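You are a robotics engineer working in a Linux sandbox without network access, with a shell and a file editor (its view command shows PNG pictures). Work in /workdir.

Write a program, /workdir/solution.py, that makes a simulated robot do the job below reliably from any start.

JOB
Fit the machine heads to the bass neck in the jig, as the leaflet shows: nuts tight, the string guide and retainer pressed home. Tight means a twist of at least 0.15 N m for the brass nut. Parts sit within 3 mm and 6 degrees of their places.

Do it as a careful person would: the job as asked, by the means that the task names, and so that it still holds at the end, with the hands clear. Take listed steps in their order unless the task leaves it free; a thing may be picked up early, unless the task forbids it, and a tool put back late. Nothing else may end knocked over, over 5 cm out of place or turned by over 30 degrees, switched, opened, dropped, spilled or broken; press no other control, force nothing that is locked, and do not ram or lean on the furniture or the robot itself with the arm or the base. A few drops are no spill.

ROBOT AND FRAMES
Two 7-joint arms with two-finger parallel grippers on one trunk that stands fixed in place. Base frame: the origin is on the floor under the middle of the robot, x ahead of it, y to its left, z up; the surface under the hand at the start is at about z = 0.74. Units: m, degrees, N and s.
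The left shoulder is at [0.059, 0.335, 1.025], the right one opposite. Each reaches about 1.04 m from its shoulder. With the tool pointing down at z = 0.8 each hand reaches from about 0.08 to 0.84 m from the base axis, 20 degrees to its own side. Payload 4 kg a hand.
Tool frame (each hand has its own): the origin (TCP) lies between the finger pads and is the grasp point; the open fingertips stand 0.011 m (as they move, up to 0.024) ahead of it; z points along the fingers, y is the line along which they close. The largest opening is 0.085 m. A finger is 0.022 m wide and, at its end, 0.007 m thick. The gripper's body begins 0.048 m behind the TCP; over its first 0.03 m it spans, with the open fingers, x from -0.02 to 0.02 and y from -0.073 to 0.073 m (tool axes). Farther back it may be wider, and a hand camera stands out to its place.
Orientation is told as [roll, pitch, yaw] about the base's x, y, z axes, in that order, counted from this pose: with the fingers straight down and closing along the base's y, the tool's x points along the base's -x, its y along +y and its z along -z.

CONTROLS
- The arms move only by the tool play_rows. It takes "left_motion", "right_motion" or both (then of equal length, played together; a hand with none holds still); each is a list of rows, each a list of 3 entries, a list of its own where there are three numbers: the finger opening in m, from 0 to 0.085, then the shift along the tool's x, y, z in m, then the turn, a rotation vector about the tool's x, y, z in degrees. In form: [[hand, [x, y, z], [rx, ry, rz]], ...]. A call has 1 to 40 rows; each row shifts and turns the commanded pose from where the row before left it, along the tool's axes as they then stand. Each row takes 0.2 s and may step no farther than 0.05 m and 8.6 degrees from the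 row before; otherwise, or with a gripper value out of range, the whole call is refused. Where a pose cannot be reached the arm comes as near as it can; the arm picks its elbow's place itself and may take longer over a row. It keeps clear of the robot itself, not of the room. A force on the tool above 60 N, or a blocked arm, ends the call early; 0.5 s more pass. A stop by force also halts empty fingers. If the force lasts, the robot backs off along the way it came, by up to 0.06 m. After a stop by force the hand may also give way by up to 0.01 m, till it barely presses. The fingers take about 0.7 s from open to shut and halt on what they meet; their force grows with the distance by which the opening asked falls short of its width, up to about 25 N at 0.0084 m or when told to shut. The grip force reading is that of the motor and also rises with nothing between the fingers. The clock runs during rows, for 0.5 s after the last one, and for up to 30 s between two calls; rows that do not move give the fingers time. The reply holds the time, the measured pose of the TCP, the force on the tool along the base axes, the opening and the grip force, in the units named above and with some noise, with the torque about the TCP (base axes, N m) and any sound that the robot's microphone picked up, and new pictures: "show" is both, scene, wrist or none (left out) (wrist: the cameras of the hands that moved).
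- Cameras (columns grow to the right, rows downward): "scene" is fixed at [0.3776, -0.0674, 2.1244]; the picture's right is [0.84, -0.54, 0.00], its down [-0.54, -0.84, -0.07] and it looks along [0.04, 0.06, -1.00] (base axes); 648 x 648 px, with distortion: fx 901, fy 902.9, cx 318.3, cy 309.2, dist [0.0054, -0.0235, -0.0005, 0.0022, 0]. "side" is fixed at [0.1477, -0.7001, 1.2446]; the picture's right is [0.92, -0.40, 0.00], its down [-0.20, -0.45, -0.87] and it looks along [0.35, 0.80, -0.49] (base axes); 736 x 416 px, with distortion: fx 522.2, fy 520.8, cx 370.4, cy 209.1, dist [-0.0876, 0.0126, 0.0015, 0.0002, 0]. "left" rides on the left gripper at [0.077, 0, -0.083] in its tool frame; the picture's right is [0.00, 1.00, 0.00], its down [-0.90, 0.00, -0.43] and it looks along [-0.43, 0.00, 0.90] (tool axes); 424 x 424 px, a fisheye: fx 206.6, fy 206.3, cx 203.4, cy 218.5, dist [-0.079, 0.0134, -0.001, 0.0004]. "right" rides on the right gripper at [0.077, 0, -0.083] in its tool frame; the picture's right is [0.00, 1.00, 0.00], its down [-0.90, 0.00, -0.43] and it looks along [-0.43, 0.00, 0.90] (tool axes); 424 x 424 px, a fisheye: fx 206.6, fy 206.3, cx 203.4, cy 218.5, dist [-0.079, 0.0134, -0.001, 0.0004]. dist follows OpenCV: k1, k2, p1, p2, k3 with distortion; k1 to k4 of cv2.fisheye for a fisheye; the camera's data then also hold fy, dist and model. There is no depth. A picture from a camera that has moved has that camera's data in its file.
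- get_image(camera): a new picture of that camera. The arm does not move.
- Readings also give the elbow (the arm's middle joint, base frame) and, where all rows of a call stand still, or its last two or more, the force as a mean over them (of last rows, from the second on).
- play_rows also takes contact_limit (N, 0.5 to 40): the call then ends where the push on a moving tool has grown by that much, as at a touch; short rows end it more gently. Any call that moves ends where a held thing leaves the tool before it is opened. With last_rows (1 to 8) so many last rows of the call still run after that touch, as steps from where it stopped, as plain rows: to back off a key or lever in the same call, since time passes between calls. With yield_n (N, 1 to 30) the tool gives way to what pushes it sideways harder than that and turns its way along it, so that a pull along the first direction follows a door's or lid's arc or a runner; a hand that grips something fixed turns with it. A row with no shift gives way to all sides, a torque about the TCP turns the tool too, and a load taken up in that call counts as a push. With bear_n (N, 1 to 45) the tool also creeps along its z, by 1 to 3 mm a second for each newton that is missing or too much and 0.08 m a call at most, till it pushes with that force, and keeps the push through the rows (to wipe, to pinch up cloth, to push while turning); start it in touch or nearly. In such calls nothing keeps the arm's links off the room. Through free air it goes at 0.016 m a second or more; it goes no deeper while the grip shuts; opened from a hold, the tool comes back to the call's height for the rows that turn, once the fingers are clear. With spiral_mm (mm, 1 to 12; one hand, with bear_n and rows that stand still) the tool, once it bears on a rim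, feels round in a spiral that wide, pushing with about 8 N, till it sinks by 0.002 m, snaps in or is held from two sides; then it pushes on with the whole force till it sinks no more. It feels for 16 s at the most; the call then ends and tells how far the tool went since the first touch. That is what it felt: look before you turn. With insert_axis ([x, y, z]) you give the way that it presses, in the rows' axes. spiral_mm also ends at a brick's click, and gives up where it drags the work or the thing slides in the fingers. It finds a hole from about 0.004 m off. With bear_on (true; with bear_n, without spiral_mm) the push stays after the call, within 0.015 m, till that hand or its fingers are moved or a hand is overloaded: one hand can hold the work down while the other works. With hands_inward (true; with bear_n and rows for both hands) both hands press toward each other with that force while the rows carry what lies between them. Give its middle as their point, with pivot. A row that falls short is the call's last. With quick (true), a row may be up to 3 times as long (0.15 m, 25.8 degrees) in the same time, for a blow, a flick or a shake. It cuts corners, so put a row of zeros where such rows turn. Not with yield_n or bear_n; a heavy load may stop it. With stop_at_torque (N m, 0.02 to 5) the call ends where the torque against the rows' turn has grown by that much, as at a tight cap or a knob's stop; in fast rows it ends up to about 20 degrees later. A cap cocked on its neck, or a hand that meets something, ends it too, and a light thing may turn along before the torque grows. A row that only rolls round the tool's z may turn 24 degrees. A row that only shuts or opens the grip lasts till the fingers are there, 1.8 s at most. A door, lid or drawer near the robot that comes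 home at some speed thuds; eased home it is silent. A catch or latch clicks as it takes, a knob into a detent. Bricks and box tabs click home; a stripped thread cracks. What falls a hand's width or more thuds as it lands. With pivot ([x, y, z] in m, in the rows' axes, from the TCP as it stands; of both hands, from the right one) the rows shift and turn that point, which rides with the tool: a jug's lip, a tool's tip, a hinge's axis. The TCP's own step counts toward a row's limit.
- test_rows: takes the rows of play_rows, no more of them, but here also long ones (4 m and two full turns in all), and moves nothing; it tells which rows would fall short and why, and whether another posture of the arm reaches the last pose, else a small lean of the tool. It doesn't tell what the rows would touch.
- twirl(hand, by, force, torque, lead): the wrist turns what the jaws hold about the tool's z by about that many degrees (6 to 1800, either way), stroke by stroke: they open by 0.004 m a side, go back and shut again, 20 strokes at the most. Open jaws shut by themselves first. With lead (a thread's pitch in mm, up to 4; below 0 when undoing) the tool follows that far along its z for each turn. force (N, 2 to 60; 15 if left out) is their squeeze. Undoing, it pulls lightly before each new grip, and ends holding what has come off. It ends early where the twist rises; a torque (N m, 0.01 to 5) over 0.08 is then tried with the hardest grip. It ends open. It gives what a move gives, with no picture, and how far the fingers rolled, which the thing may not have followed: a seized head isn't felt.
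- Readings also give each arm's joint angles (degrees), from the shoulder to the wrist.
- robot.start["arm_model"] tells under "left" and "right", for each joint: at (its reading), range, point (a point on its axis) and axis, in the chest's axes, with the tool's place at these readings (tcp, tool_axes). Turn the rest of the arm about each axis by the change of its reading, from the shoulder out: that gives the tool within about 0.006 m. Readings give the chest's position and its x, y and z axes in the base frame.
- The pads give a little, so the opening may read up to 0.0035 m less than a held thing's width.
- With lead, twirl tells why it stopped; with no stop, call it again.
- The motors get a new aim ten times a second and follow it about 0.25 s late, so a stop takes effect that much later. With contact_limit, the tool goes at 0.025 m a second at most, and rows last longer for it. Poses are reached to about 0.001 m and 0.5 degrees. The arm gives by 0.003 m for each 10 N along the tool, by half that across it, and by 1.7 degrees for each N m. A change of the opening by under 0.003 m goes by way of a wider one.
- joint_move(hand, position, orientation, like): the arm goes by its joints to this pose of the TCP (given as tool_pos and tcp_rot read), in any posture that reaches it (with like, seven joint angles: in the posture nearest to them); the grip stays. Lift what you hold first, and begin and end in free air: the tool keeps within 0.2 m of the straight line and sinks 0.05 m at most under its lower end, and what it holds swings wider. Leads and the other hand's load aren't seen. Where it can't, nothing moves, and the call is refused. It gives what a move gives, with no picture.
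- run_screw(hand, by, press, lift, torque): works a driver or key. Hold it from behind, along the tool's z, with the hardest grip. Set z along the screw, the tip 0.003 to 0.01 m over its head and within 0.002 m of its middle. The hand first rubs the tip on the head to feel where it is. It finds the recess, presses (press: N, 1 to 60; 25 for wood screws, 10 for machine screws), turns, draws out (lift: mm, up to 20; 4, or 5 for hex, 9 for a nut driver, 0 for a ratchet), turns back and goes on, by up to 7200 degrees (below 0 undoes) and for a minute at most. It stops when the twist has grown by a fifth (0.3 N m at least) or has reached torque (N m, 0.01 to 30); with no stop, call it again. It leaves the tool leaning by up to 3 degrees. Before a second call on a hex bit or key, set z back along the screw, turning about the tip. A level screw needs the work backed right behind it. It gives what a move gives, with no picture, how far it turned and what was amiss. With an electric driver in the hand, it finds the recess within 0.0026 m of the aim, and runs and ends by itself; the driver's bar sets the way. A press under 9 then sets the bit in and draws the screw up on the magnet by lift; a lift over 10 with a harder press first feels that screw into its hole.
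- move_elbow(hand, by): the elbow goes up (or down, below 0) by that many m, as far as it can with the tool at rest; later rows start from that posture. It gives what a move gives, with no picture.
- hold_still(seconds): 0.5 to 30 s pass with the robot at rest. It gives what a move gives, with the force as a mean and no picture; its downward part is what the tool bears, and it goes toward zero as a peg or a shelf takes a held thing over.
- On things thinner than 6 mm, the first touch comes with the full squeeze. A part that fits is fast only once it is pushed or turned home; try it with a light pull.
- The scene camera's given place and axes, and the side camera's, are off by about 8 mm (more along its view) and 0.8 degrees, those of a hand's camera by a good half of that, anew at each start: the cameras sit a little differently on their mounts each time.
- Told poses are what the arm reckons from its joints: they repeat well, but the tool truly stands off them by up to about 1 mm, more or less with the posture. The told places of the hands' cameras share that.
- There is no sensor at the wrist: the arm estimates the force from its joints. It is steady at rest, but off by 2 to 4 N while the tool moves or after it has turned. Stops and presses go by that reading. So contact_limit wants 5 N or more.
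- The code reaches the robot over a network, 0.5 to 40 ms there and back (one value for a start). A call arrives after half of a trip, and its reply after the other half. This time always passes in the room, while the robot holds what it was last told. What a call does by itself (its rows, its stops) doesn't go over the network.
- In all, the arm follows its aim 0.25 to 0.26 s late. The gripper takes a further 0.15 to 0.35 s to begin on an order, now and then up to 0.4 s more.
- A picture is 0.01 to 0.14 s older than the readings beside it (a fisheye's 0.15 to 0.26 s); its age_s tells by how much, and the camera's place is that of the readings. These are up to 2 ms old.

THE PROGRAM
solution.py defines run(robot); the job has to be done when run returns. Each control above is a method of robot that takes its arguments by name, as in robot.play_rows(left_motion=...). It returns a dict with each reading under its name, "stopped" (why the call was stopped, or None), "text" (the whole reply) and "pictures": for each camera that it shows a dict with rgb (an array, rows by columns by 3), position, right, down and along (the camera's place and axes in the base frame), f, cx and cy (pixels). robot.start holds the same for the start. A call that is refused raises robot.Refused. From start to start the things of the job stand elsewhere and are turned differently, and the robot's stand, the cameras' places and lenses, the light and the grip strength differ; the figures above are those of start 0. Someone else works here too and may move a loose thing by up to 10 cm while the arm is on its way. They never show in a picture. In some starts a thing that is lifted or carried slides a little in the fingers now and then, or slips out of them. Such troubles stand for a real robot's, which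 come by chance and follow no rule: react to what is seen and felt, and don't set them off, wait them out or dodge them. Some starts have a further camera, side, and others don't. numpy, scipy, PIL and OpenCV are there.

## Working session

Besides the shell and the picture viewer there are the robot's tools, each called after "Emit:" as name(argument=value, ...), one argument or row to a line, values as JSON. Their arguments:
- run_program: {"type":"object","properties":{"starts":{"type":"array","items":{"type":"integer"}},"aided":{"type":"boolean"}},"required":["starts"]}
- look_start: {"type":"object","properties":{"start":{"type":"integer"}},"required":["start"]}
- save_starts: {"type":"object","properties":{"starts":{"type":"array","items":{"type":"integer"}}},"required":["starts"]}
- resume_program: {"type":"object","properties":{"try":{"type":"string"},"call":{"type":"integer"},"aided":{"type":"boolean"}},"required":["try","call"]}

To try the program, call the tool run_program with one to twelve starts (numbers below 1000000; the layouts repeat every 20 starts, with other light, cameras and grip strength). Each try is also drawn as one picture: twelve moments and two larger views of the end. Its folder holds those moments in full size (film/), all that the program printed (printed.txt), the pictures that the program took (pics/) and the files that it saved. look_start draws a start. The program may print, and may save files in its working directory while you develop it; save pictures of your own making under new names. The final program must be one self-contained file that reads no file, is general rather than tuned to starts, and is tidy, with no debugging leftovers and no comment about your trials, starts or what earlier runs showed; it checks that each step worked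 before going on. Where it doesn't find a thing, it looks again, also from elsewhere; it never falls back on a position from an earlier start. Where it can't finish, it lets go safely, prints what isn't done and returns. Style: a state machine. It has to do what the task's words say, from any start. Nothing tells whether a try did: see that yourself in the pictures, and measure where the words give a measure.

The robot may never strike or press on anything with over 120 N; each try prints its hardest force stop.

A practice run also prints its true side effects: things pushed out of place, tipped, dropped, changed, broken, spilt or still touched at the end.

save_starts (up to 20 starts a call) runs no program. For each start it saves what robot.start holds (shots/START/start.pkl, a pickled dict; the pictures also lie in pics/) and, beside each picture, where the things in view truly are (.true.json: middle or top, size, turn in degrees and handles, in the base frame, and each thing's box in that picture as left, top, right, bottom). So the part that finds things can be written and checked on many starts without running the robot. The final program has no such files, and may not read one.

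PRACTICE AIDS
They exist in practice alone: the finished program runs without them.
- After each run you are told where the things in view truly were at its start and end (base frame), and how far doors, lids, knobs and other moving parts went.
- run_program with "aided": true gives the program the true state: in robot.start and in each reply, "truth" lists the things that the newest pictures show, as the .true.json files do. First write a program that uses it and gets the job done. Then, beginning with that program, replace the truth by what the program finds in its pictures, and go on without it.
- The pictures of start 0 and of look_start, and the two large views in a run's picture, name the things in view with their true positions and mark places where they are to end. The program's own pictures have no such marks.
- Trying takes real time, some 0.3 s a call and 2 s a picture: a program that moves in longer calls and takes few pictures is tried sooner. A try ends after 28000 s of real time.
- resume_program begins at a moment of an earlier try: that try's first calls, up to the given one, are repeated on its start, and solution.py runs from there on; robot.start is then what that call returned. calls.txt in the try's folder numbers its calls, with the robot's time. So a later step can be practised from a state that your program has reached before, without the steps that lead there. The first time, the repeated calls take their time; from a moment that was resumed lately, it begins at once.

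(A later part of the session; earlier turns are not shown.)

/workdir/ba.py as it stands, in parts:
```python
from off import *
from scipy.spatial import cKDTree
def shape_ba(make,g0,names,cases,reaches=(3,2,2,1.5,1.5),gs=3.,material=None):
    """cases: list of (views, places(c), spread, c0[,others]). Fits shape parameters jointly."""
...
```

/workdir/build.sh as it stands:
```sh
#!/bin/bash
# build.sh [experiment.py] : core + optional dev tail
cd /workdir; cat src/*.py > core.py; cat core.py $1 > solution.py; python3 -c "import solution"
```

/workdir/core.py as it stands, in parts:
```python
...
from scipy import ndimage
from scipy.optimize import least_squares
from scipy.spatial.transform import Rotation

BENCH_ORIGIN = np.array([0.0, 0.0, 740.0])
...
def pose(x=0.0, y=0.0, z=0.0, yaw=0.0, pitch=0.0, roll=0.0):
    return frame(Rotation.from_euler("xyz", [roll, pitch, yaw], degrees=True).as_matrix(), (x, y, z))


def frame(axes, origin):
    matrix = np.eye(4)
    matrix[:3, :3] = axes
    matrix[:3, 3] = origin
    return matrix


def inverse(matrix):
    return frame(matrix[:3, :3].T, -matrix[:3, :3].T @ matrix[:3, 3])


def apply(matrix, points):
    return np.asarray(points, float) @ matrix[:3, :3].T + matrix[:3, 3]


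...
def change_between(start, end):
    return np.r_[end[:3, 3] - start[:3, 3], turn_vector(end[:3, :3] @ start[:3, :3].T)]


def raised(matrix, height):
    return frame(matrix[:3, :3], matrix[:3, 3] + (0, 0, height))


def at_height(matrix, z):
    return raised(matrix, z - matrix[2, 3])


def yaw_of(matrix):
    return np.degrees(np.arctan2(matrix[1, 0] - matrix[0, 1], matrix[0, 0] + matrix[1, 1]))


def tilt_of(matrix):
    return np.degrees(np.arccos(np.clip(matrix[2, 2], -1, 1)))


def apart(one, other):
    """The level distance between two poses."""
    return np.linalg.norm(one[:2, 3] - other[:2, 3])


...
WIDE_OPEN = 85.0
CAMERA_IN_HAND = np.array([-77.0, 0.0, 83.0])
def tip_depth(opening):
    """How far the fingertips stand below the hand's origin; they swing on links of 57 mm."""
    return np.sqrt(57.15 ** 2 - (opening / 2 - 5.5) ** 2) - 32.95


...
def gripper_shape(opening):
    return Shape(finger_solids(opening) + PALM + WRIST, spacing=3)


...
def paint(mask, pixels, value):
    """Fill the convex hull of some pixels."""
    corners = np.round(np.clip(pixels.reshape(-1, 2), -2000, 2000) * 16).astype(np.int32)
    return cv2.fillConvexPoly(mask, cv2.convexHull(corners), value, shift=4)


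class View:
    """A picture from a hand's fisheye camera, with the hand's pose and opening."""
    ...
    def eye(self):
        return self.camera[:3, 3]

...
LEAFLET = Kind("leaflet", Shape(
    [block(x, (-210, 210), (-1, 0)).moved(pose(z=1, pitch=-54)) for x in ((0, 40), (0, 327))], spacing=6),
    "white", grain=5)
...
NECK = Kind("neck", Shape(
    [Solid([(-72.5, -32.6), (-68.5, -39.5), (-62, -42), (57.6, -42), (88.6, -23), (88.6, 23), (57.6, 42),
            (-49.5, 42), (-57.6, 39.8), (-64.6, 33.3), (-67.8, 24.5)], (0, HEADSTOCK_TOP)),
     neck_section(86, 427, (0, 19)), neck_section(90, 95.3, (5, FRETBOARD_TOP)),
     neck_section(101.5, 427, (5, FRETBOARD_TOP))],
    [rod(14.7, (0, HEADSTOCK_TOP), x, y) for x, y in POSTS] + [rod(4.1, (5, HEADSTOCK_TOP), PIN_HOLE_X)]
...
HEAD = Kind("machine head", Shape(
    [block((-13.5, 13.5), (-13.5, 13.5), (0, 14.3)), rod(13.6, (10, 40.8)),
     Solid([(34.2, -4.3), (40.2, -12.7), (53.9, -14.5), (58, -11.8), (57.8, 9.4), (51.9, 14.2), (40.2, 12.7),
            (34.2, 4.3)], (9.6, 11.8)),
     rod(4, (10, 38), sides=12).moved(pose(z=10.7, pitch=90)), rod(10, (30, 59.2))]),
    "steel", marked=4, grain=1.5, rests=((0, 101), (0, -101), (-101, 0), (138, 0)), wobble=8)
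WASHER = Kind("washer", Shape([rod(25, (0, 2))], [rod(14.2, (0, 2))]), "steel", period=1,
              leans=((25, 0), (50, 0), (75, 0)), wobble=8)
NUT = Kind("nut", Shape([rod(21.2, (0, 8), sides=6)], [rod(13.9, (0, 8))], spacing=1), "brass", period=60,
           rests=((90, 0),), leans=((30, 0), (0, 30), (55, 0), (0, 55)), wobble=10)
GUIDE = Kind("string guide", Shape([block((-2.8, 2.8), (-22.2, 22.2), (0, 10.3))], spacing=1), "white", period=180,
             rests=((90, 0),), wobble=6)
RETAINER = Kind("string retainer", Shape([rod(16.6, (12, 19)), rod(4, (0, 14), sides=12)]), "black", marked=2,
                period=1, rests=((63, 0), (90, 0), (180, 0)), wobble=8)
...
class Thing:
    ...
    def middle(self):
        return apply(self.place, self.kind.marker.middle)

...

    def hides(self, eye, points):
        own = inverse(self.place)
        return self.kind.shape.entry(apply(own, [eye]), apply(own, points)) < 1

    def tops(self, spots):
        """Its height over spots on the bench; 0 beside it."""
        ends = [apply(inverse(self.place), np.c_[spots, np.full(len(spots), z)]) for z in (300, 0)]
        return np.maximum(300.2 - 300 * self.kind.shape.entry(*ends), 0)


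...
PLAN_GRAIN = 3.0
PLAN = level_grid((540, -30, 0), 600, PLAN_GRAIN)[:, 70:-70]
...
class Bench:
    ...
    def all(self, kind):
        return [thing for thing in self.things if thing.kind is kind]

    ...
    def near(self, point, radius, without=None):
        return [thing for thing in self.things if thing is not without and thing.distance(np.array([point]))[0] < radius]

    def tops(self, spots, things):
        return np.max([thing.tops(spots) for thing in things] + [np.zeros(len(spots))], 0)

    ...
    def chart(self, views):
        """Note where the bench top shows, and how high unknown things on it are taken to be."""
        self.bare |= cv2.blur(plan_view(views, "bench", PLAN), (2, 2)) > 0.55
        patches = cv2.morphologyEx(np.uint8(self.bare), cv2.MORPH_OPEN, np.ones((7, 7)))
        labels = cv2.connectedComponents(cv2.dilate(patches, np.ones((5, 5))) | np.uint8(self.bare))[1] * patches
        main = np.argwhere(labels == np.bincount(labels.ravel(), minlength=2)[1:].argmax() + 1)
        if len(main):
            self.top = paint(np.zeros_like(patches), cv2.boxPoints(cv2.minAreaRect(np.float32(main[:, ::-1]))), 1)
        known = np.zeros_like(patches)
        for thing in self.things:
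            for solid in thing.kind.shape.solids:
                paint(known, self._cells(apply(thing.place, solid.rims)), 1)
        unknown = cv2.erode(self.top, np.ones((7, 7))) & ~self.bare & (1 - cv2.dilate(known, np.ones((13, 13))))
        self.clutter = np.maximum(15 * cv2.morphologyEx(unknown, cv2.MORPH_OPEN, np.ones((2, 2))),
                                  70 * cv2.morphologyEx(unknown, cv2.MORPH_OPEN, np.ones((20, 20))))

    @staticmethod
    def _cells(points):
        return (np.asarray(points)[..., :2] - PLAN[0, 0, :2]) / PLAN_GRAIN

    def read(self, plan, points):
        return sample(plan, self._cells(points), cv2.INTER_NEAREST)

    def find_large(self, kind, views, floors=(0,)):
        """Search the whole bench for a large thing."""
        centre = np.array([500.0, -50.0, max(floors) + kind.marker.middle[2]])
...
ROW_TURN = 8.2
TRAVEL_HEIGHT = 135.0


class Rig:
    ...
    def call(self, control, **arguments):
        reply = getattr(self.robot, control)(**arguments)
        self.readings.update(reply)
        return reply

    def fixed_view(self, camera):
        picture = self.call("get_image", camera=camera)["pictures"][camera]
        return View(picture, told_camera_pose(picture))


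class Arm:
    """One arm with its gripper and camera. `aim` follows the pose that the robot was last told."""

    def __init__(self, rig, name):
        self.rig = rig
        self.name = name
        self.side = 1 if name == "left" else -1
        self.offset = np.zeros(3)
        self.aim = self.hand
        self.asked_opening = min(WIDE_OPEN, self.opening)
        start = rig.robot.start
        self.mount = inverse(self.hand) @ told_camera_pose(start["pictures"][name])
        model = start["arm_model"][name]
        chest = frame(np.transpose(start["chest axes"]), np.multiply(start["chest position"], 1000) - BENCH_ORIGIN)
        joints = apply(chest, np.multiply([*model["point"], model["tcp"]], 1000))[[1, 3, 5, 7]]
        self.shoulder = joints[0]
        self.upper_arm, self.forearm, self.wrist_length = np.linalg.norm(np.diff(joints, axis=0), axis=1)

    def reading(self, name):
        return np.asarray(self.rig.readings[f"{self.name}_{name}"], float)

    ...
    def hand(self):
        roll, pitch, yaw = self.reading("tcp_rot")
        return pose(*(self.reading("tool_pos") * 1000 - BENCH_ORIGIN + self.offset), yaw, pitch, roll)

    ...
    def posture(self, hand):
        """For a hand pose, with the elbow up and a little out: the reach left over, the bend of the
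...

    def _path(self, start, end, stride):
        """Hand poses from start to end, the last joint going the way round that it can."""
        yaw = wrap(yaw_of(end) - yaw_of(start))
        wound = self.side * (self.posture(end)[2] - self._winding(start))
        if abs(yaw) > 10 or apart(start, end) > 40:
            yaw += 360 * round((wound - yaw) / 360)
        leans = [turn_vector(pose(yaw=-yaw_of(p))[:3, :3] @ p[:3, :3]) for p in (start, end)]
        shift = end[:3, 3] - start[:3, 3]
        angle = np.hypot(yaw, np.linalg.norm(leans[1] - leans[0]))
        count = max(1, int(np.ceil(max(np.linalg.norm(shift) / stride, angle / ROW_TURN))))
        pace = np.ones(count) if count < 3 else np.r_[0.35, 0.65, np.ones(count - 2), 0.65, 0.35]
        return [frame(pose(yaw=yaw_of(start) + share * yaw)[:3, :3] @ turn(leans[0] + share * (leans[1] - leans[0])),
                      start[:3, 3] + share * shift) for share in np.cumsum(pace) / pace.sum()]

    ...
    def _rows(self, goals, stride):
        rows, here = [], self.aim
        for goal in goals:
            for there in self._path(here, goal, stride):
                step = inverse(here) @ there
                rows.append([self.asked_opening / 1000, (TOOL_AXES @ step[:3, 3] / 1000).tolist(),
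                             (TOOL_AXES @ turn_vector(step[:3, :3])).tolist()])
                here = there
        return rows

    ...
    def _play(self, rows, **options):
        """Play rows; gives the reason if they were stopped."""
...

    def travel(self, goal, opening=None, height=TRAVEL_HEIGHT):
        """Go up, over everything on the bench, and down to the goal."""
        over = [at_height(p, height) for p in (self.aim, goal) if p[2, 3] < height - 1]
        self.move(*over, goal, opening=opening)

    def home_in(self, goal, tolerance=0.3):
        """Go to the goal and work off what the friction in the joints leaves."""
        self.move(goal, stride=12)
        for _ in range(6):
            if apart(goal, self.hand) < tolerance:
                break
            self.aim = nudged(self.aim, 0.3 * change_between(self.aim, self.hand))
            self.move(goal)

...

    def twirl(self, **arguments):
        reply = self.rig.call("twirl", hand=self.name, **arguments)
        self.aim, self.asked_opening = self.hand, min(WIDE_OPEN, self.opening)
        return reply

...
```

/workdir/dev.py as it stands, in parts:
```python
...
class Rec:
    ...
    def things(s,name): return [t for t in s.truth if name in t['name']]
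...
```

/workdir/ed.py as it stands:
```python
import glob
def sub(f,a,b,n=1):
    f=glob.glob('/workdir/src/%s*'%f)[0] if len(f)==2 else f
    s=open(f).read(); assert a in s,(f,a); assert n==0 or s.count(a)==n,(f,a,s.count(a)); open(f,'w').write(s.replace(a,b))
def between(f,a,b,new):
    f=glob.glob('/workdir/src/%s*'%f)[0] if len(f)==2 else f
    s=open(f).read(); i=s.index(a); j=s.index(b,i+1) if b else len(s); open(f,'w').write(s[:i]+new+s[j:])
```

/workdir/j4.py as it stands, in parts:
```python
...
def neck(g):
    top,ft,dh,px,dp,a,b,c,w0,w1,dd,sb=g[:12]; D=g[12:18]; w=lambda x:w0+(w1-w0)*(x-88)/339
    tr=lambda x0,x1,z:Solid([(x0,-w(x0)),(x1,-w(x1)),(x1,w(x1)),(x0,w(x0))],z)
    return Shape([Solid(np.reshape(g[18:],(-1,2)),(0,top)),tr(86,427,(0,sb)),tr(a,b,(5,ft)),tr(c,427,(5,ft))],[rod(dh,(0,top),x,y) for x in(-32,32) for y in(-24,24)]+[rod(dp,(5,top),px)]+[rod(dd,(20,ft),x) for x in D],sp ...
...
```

```bash
cd /workdir && cat > /tmp/e.py <<'E'
from ed import *
sub('10','from scipy.optimize import least_squares\n','')
sub('50','TRAVEL_HEIGHT = 135.0\n','EASY_POSTURE = [0, 25, -35, 80, 15, 78, 120]\nSQUEEZE = 9.0\n')
between('50','\n    def fixed_view','\n\nclass Arm','')
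sub('50','        self.offset = np.zeros(3)\n','        self.parking = pose(500, 540 * self.side, 330, 60 * self.side)\n        self.calibrated = False\n')
sub('50',' + self.offset','')
sub('50','def _path(','def path(')
sub('50','self._path(','self.path(')
between('50','    def travel(','    def home_in','''    def park(self):
        """Go high and out to the side, and undo there any twist that the shoulder has got into."""
        if apart(self.hand, self.parking) > 50:
            self.move(at_height(self.aim, max(self.aim[2, 3], 130)), at_height(self.aim, 200), self.parking, stride=48)
        swing, lift = self.reading("joint angles")[:2]
        if lift < 0 or abs(swing) > 100:
            self.rig.call("joint_move", hand=self.name, position=((self.parking[:3, 3] + BENCH_ORIGIN) / 1000).tolist(),
                          orientation=[0.0, 0.0, float(yaw_of(self.parking))], like=EASY_POSTURE)
            self.aim = self.hand

''')
between('50','    def twirl(',None,'''    def holds(self, width):
        """Whether the fingers are squeezing something of about that width."""
        return self.asked_opening < width - 3 and abs(self.opening - width) < min(4.2, width / 2)

    def roll(self, angle, step=24.0, sink=0.0):
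        """Turn clockwise about the fingers, advancing along them by `sink`; gives the reason if stopped."""
        count = int(np.ceil(abs(angle) / step))
        stopped = self._play([[self.asked_opening / 1000, [0.0, 0.0, sink / count / 1000], [0.0, 0.0, angle / count]]] * count)
        self.aim = self.hand if stopped else self.aim @ pose(z=-sink, yaw=-angle)
        return stopped

    def twist(self):
        """The torque about the vertical at rest. It has an offset that depends on the arm's posture."""
        readings = []
        for _ in range(4):
            self.rig.call("hold_still", seconds=0.5)
            readings.append(self.reading("moment")[2])
        return np.mean(readings)

    def look(self):
        picture = self.rig.call("get_image", camera=self.name)["pictures"][self.name]
        return View(picture, self.hand, self.mount, self.opening)


''')
E
python3 - < /tmp/e.py
cat > src/60_plan.py <<'E'
# ---------------------------------------------------------------- how the parts are handled

@dataclass
class Grip:
    """A way to hold a part: a point of it, the hand's yaws about it, the width there, how far the
    fingertips may reach past the point (best first) and the gap on each side of the open fingers."""
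    point: tuple
    yaws: range
    width: float
    bites: tuple
    gap: float
    cost: float = 0.0


@dataclass
class Handling:
    """A part first meets its seat `entry` mm over it, may be let go `slack` mm over it, and fits it at
    `seat_yaws`. It goes there straight from a tilt of up to `direct_tilt`, and when set down it comes to
    rest upright from a tilt of up to `righting_tilt`."""
    grips: list
    entry: float
    slack: float
    seat_yaws: range
    direct_tilt: float
    righting_tilt: float


HANDLING = {
    HEAD: Handling([Grip((0, 0, 11), range(0, 360, 180), 28, (4.5, 3), 8),
                    Grip((0, 0, 30), range(0, 360, 15), 13.6, (8, 4), 8, cost=2)], 5, 3.5, range(1), 12, 16),
    NECK: Handling([Grip((x, 0, 15), range(0, 360, 180), 47.5, (11, 8), 12, cost=abs(x - 188) / 10)
                    for x in (188, 170, 206)], 43.5, 3.5, range(1), 30, 5),
    WASHER: Handling([Grip((0, 0, 1), range(0, 360, 15), 24.8, (2.5, 1.5, 0.5), 5.5)],
                     28.5, 6, range(0, 360, 30), 12, 60),
    NUT: Handling([Grip((0, 0, 4), range(30, 360, 60), 21, (4.5, 2.6, 1, -1.5), 6.5),
                   Grip((0, 0, 4), range(0, 360, 60), 24, (4.5, 2.6, 1, -1.5), 6.5, cost=2)],
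                  27, 9.5, range(0, 360, 30), 12, 45),
    GUIDE: Handling([Grip((0, 0, 7), range(90, 360, 180), 5.3, (3.5,), 8),
                     Grip((0, 0, 6), range(0, 360, 180), 44, (3, 1, 0), 7, cost=2)],
                    6, 3.8, range(0, 360, 180), 12, 17),
    RETAINER: Handling([Grip((0, 0, 16), range(0, 360, 15), 16.8, (3.8, 2, 0), 6.5)],
                       8, 6.9, range(0, 360, 30), 100, 100),
}


@dataclass
class Pick:
    """`grasp` is the hand's pose in the part's frame; `way_out` the level shift that frees the part."""
    cost: float
    arm: Arm
    grasp: np.ndarray
    width: float
    opening: float


@dataclass
class Move:
    cost: float
    pick: Pick
    target: np.ndarray


# ---------------------------------------------------------------- planning

CLEAR_HEIGHT = 82.0
MOST_LEAN = 62.0
MOST_COST = 16.0


class Planner:
    """Chooses hand poses that the arms can reach and that keep clear of what is on the bench."""

    def __init__(self, bench):
        self.bench = bench
        self.failed_picks = []

    def room(self, hand, opening, things):
        """The least distance of the gripper from the bench top, the wall and some things."""
        gripper = gripper_shape(round(opening))
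        points, own = apply(hand, gripper.points), inverse(hand)
        room = min([points[:, 2].min()] + [LEAFLET.shape.high[0] - apply(inverse(leaflet.place), points)[:, 0].max()
                                           for leaflet in self.bench.all(LEAFLET)])
        for thing in things:
            distance = thing.distance(points).min()
            if 0 < distance < 30:
                distance = min(distance, gripper.distance(apply(own @ thing.place, thing.kind.shape.points)).min())
            room = min(room, distance - (3 if thing.kind is LEAFLET else 0))
            if room <= 0:
                break
        return room

    def crowding(self, pick, part, others):
        """The cost of coming down on a part and closing the fingers; infinite if something is in the way."""
        hand, room = part.place @ pick.grasp, np.inf
        for height, opening in [(2, pick.opening), (2, pick.width), (14, pick.opening), (30, pick.opening)]:
            room = min(room, self.room(raised(hand, height), opening, others + [part] * (opening > pick.width)))
            if room < 1.8:
                return np.inf
        points = apply(hand, gripper_shape(round(pick.opening)).points)
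        return 1.5 * max(0, 3.3 - room) + 2 * (self.bench.read(self.bench.clutter, points) > points[:, 2] + 2).any()

    @staticmethod
    def awkwardness(arm, hand):
        strain = max(arm.strain(hand), arm.strain(at_height(hand, max(hand[2, 3], CLEAR_HEIGHT + 35))))
        return strain + tilt_of(hand) / 15 + max(0, -arm.side * hand[1, 3]) / 250

    def picks(self, part, arms):
        """All ways to take hold of a part that an arm can reach, cheapest first; the first arm is preferred."""
        picks = []
        for grip, arm, pitch in product(HANDLING[part.kind].grips, arms, range(-180, 180, 15)):
            for yaw in grip.yaws if part.kind.small or pitch == 0 else ():
                centred = pose(*grip.point, yaw, pitch)
                hand = part.place @ centred @ pose(z=tip_depth(grip.width))
                cost = self.awkwardness(arm, hand) if tilt_of(hand) < MOST_LEAN else np.inf
                if cost > MOST_COST:
                    continue
                cost += grip.cost + 0.6 * arms.index(arm) + abs(arm.posture(hand)[2] - arm.posture(arm.aim)[2]) / 400
                cost += sum(1.5 for failed in self.failed_picks if np.linalg.norm(change_between(failed, hand)) < 20)
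                for bite, side, narrow in product(grip.bites, (0, -4, 4, -8, 8), (False, True)):
                    extra = 0.4 * (grip.bites[0] - bite) + 0.2 * abs(side) + 0.03 * side ** 2 + 0.8 * narrow
                    grasp = centred @ frame(np.eye(3), (side, 0, tip_depth(grip.width) - bite))
                    picks.append(Pick(cost + extra, arm, grasp, grip.width, grip.width + grip.gap * (2 - narrow)))
        return sorted(picks, key=lambda pick: pick.cost)

    def best_move(self, part, arms, targets):
        """The cheapest way to take a part to one of the poses that `targets` gives, with costs, for a pick."""
        best = Move(MOST_COST, None, None)
        around = self.bench.near(part.middle, 170 + part.kind.shape.radius, part)
        for pick in self.picks(part, arms):
            if pick.cost >= best.cost:
                break
            so_far = pick.cost + self.crowding(pick, part, around)
            if so_far >= best.cost:
                continue
            moves = []
            for cost, target in targets(pick):
                spin = abs(pick.arm.posture(target @ pick.grasp)[2] - pick.arm.posture(part.place @ pick.grasp)[2])
                if part.kind.small or spin < 120:
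                    cost += so_far + self.awkwardness(pick.arm, target @ pick.grasp) + spin / 400
                    moves.append(Move(cost, pick, target))
            for move in sorted(moves, key=lambda move: move.cost):
                if move.cost < best.cost:
                    others = self.bench.near(move.target[:3, 3], 170 + part.kind.shape.radius, part)
                    move.cost += self.crowding(pick, Thing(part.kind, move.target), others)
                    best = min(best, move, key=lambda move: move.cost)
        return best if best.pick else None

    def move_to_seat(self, part, arms, seat):
        """The move's target is the pose over the seat at which the part may be let go."""
        handling = HANDLING[part.kind]
        if tilt_of(part.place) > handling.direct_tilt:
            return None
        targets = [(0, seat @ pose(z=handling.slack, yaw=yaw)) for yaw in handling.seat_yaws]
        return self.best_move(part, arms, lambda pick: targets)

    def move_aside(self, part, arms, reserved):
        """A move that sets a part down as upright as can be, on a free spot away from the reserved places."""
        spot = self.bench.free_spot(part, reserved)
        most_tilt = max(HANDLING[part.kind].righting_tilt, tilt_of(part.place) - 95)

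        def targets(pick):
            for yaw, pitch in product((30, 90, 150), range(-60, 61, 15)):
                place = pose(yaw=yaw * pick.arm.side, pitch=pitch) @ inverse(pick.grasp)
                if tilt_of(place) < most_tilt:
                    lowest = apply(place, part.kind.shape.points)[:, 2].min()
                    yield 2.5 * (tilt_of(place) / most_tilt) ** 2, pose(*spot, -lowest) @ at_origin(place)

        def at_origin(place):
            return pose(*-apply(place, part.kind.shape.middle)[:2]) @ place

        return self.best_move(part, arms, targets)

    def shift_neck(self, neck, arms, reserved):
        """A move that slides the neck along its cradle, off the reserved places."""
        others = reserved + [thing for thing in self.bench.things if thing.kind.small]
        places = [(abs(shift) / 20, neck.place @ pose(shift)) for shift in (20, -20, 35, -35, 50, -50, 70, -70)]
        targets = [(cost, place) for cost, place in places if all(Thing(NECK, place).gap_to(other) > 6 for other in others)]
        return self.best_move(neck, arms, lambda pick: targets)

    def easy_to_pick(self, part, arms, others):
        return any(pick.cost + self.crowding(pick, part, others) < 3.5 for pick in self.picks(part, arms) if pick.cost < 3.5)

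    def way_out(self, part):
        """The shortest level shift after which a part can be lifted past whatever hangs over it."""
        points = apply(part.place, part.kind.shape.points)
        column = np.concatenate([points + (0, 0, height) for height in range(3, 60, 8)])
        others = self.bench.near(part.middle, 60 + part.kind.shape.radius, part)
        shifts = [apply(pose(yaw=yaw), (length, 0, 0)) for length in (8, 16, 26, 40) for yaw in range(0, 360, 45)]
        for shift, gap in [(np.zeros(3), -1.5)] + [(shift, 2) for shift in shifts]:
            if all(other.distance(column + shift).min() > gap for other in others):
                return shift
        return np.zeros(3)

    def viewpoints(self, arm, point, sides, height, yaw=None, others=()):
        """Hand poses that put the camera at a height over a point and to its sides, near a yaw if possible."""
        wanted = yaw_of(arm.aim) if yaw is None else yaw
        options = []
        for yaw, pitch, lift in product(wanted + np.arange(-180, 180, 20), (0, -20, -40), (0, 40, 90)):
            hands = [pose(*point[:2], height + lift, yaw) @ pose(2.5 * pitch - 25, side, 0, 0, pitch)
                     @ pose(*-CAMERA_IN_HAND) for side in sides]
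            cost = max(map(arm.strain, hands)) + abs(yaw - wanted) / 90 - pitch / 15 + lift / 25
            options.append((cost, [at_height(hand, max(hand[2, 3], CLEAR_HEIGHT + 25)) for hand in hands]))
        obstacles = self.bench.all(LEAFLET) + list(others)
        for cost, hands in sorted(options, key=lambda option: option[0]):
            if cost < np.inf and all(self.room(hand, WIDE_OPEN, obstacles) > 15 for hand in hands):
                return sorted(hands, key=lambda hand: apart(hand, arm.aim))
        return []

    def route(self, arm, goal, load=()):
        """Poses that lead up, over the parts and past the leaflet, and down to the goal. `load` are points
        of a held part in the hand's frame."""
        points = np.concatenate([gripper_shape(round(arm.opening)).points, gripper_shape(WIDE_OPEN).points, *load])[::3]
        swept = np.concatenate([apply(at_height(hand, 0), points) for hand in [arm.aim] + arm.path(arm.aim, goal, 20)])
        height = CLEAR_HEIGHT - swept[:, 2].min()
        for leaflet in self.bench.all(LEAFLET):
            while leaflet.distance(swept + (0, 0, height)).min() < 12:
                height += 10
        return [at_height(hand, height) for hand in (arm.aim, goal) if hand[2, 3] < height - 1] + [goal]


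E
cat > /tmp/e.py <<'E'
from ed import *
sub('25','''    def hides(self''','''    def gap_to(self, other):
        """How far apart two things look from above."""
        pairs = [[apply(thing.place, thing.kind.shape.points)[:, :2], thing] for thing in (self, other)]
        if any(thing.tops(spots).any() for (spots, _), (_, thing) in zip(pairs, pairs[::-1])):
            return 0.0
        return cKDTree(pairs[0][0]).query(pairs[1][0])[0].min()

    def hides(self''')
sub('10','from scipy.spatial.transform','from scipy.spatial import cKDTree\nfrom scipy.spatial.transform')
sub('40','''        known = np.zeros_like(patches)
        for thing in self.things:
            for solid in thing.kind.shape.solids:
                paint(known, self._cells(apply(thing.place, solid.rims)), 1)
        unknown = cv2.erode(self.top, np.ones((7, 7))) & ~self.bare & (1 - cv2.dilate(known, np.ones((13, 13))))
''','''        known = cv2.dilate(self._covered(self.things), np.ones((13, 13)))
        unknown = cv2.erode(self.top, np.ones((7, 7))) & ~self.bare & (1 - known)
''')
sub('40','''    @staticmethod
''','''    def free_spot(self, part, reserved):
        """A spot on the bare bench with room around it, not far from the part and within reach of both arms."""
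        others = [thing for thing in self.things if thing is not part]
        free = self.top & (self.clutter == 0) & (1 - self._covered(others + reserved))
        room = PLAN_GRAIN * cv2.distanceTransform(np.uint8(free), cv2.DIST_L2, 5) - part.kind.shape.radius
        way, outlying = (np.linalg.norm(PLAN[..., :2] - point, axis=2) for point in (part.middle[:2], (500, 0)))
        merit = np.minimum(room, 45) - 0.03 * way - 0.15 * np.maximum(outlying - 200, 0)
        return PLAN.reshape(-1, 3)[merit.argmax(), :2]

    def _covered(self, things):
        covered = np.zeros_like(self.top)
        for thing in things:
            for solid in thing.kind.shape.solids:
                paint(covered, self._cells(apply(thing.place, solid.rims)), 1)
        return covered

    @staticmethod
''')
E
python3 - < /tmp/e.py; ./build.sh
```

```text
(no output)
```

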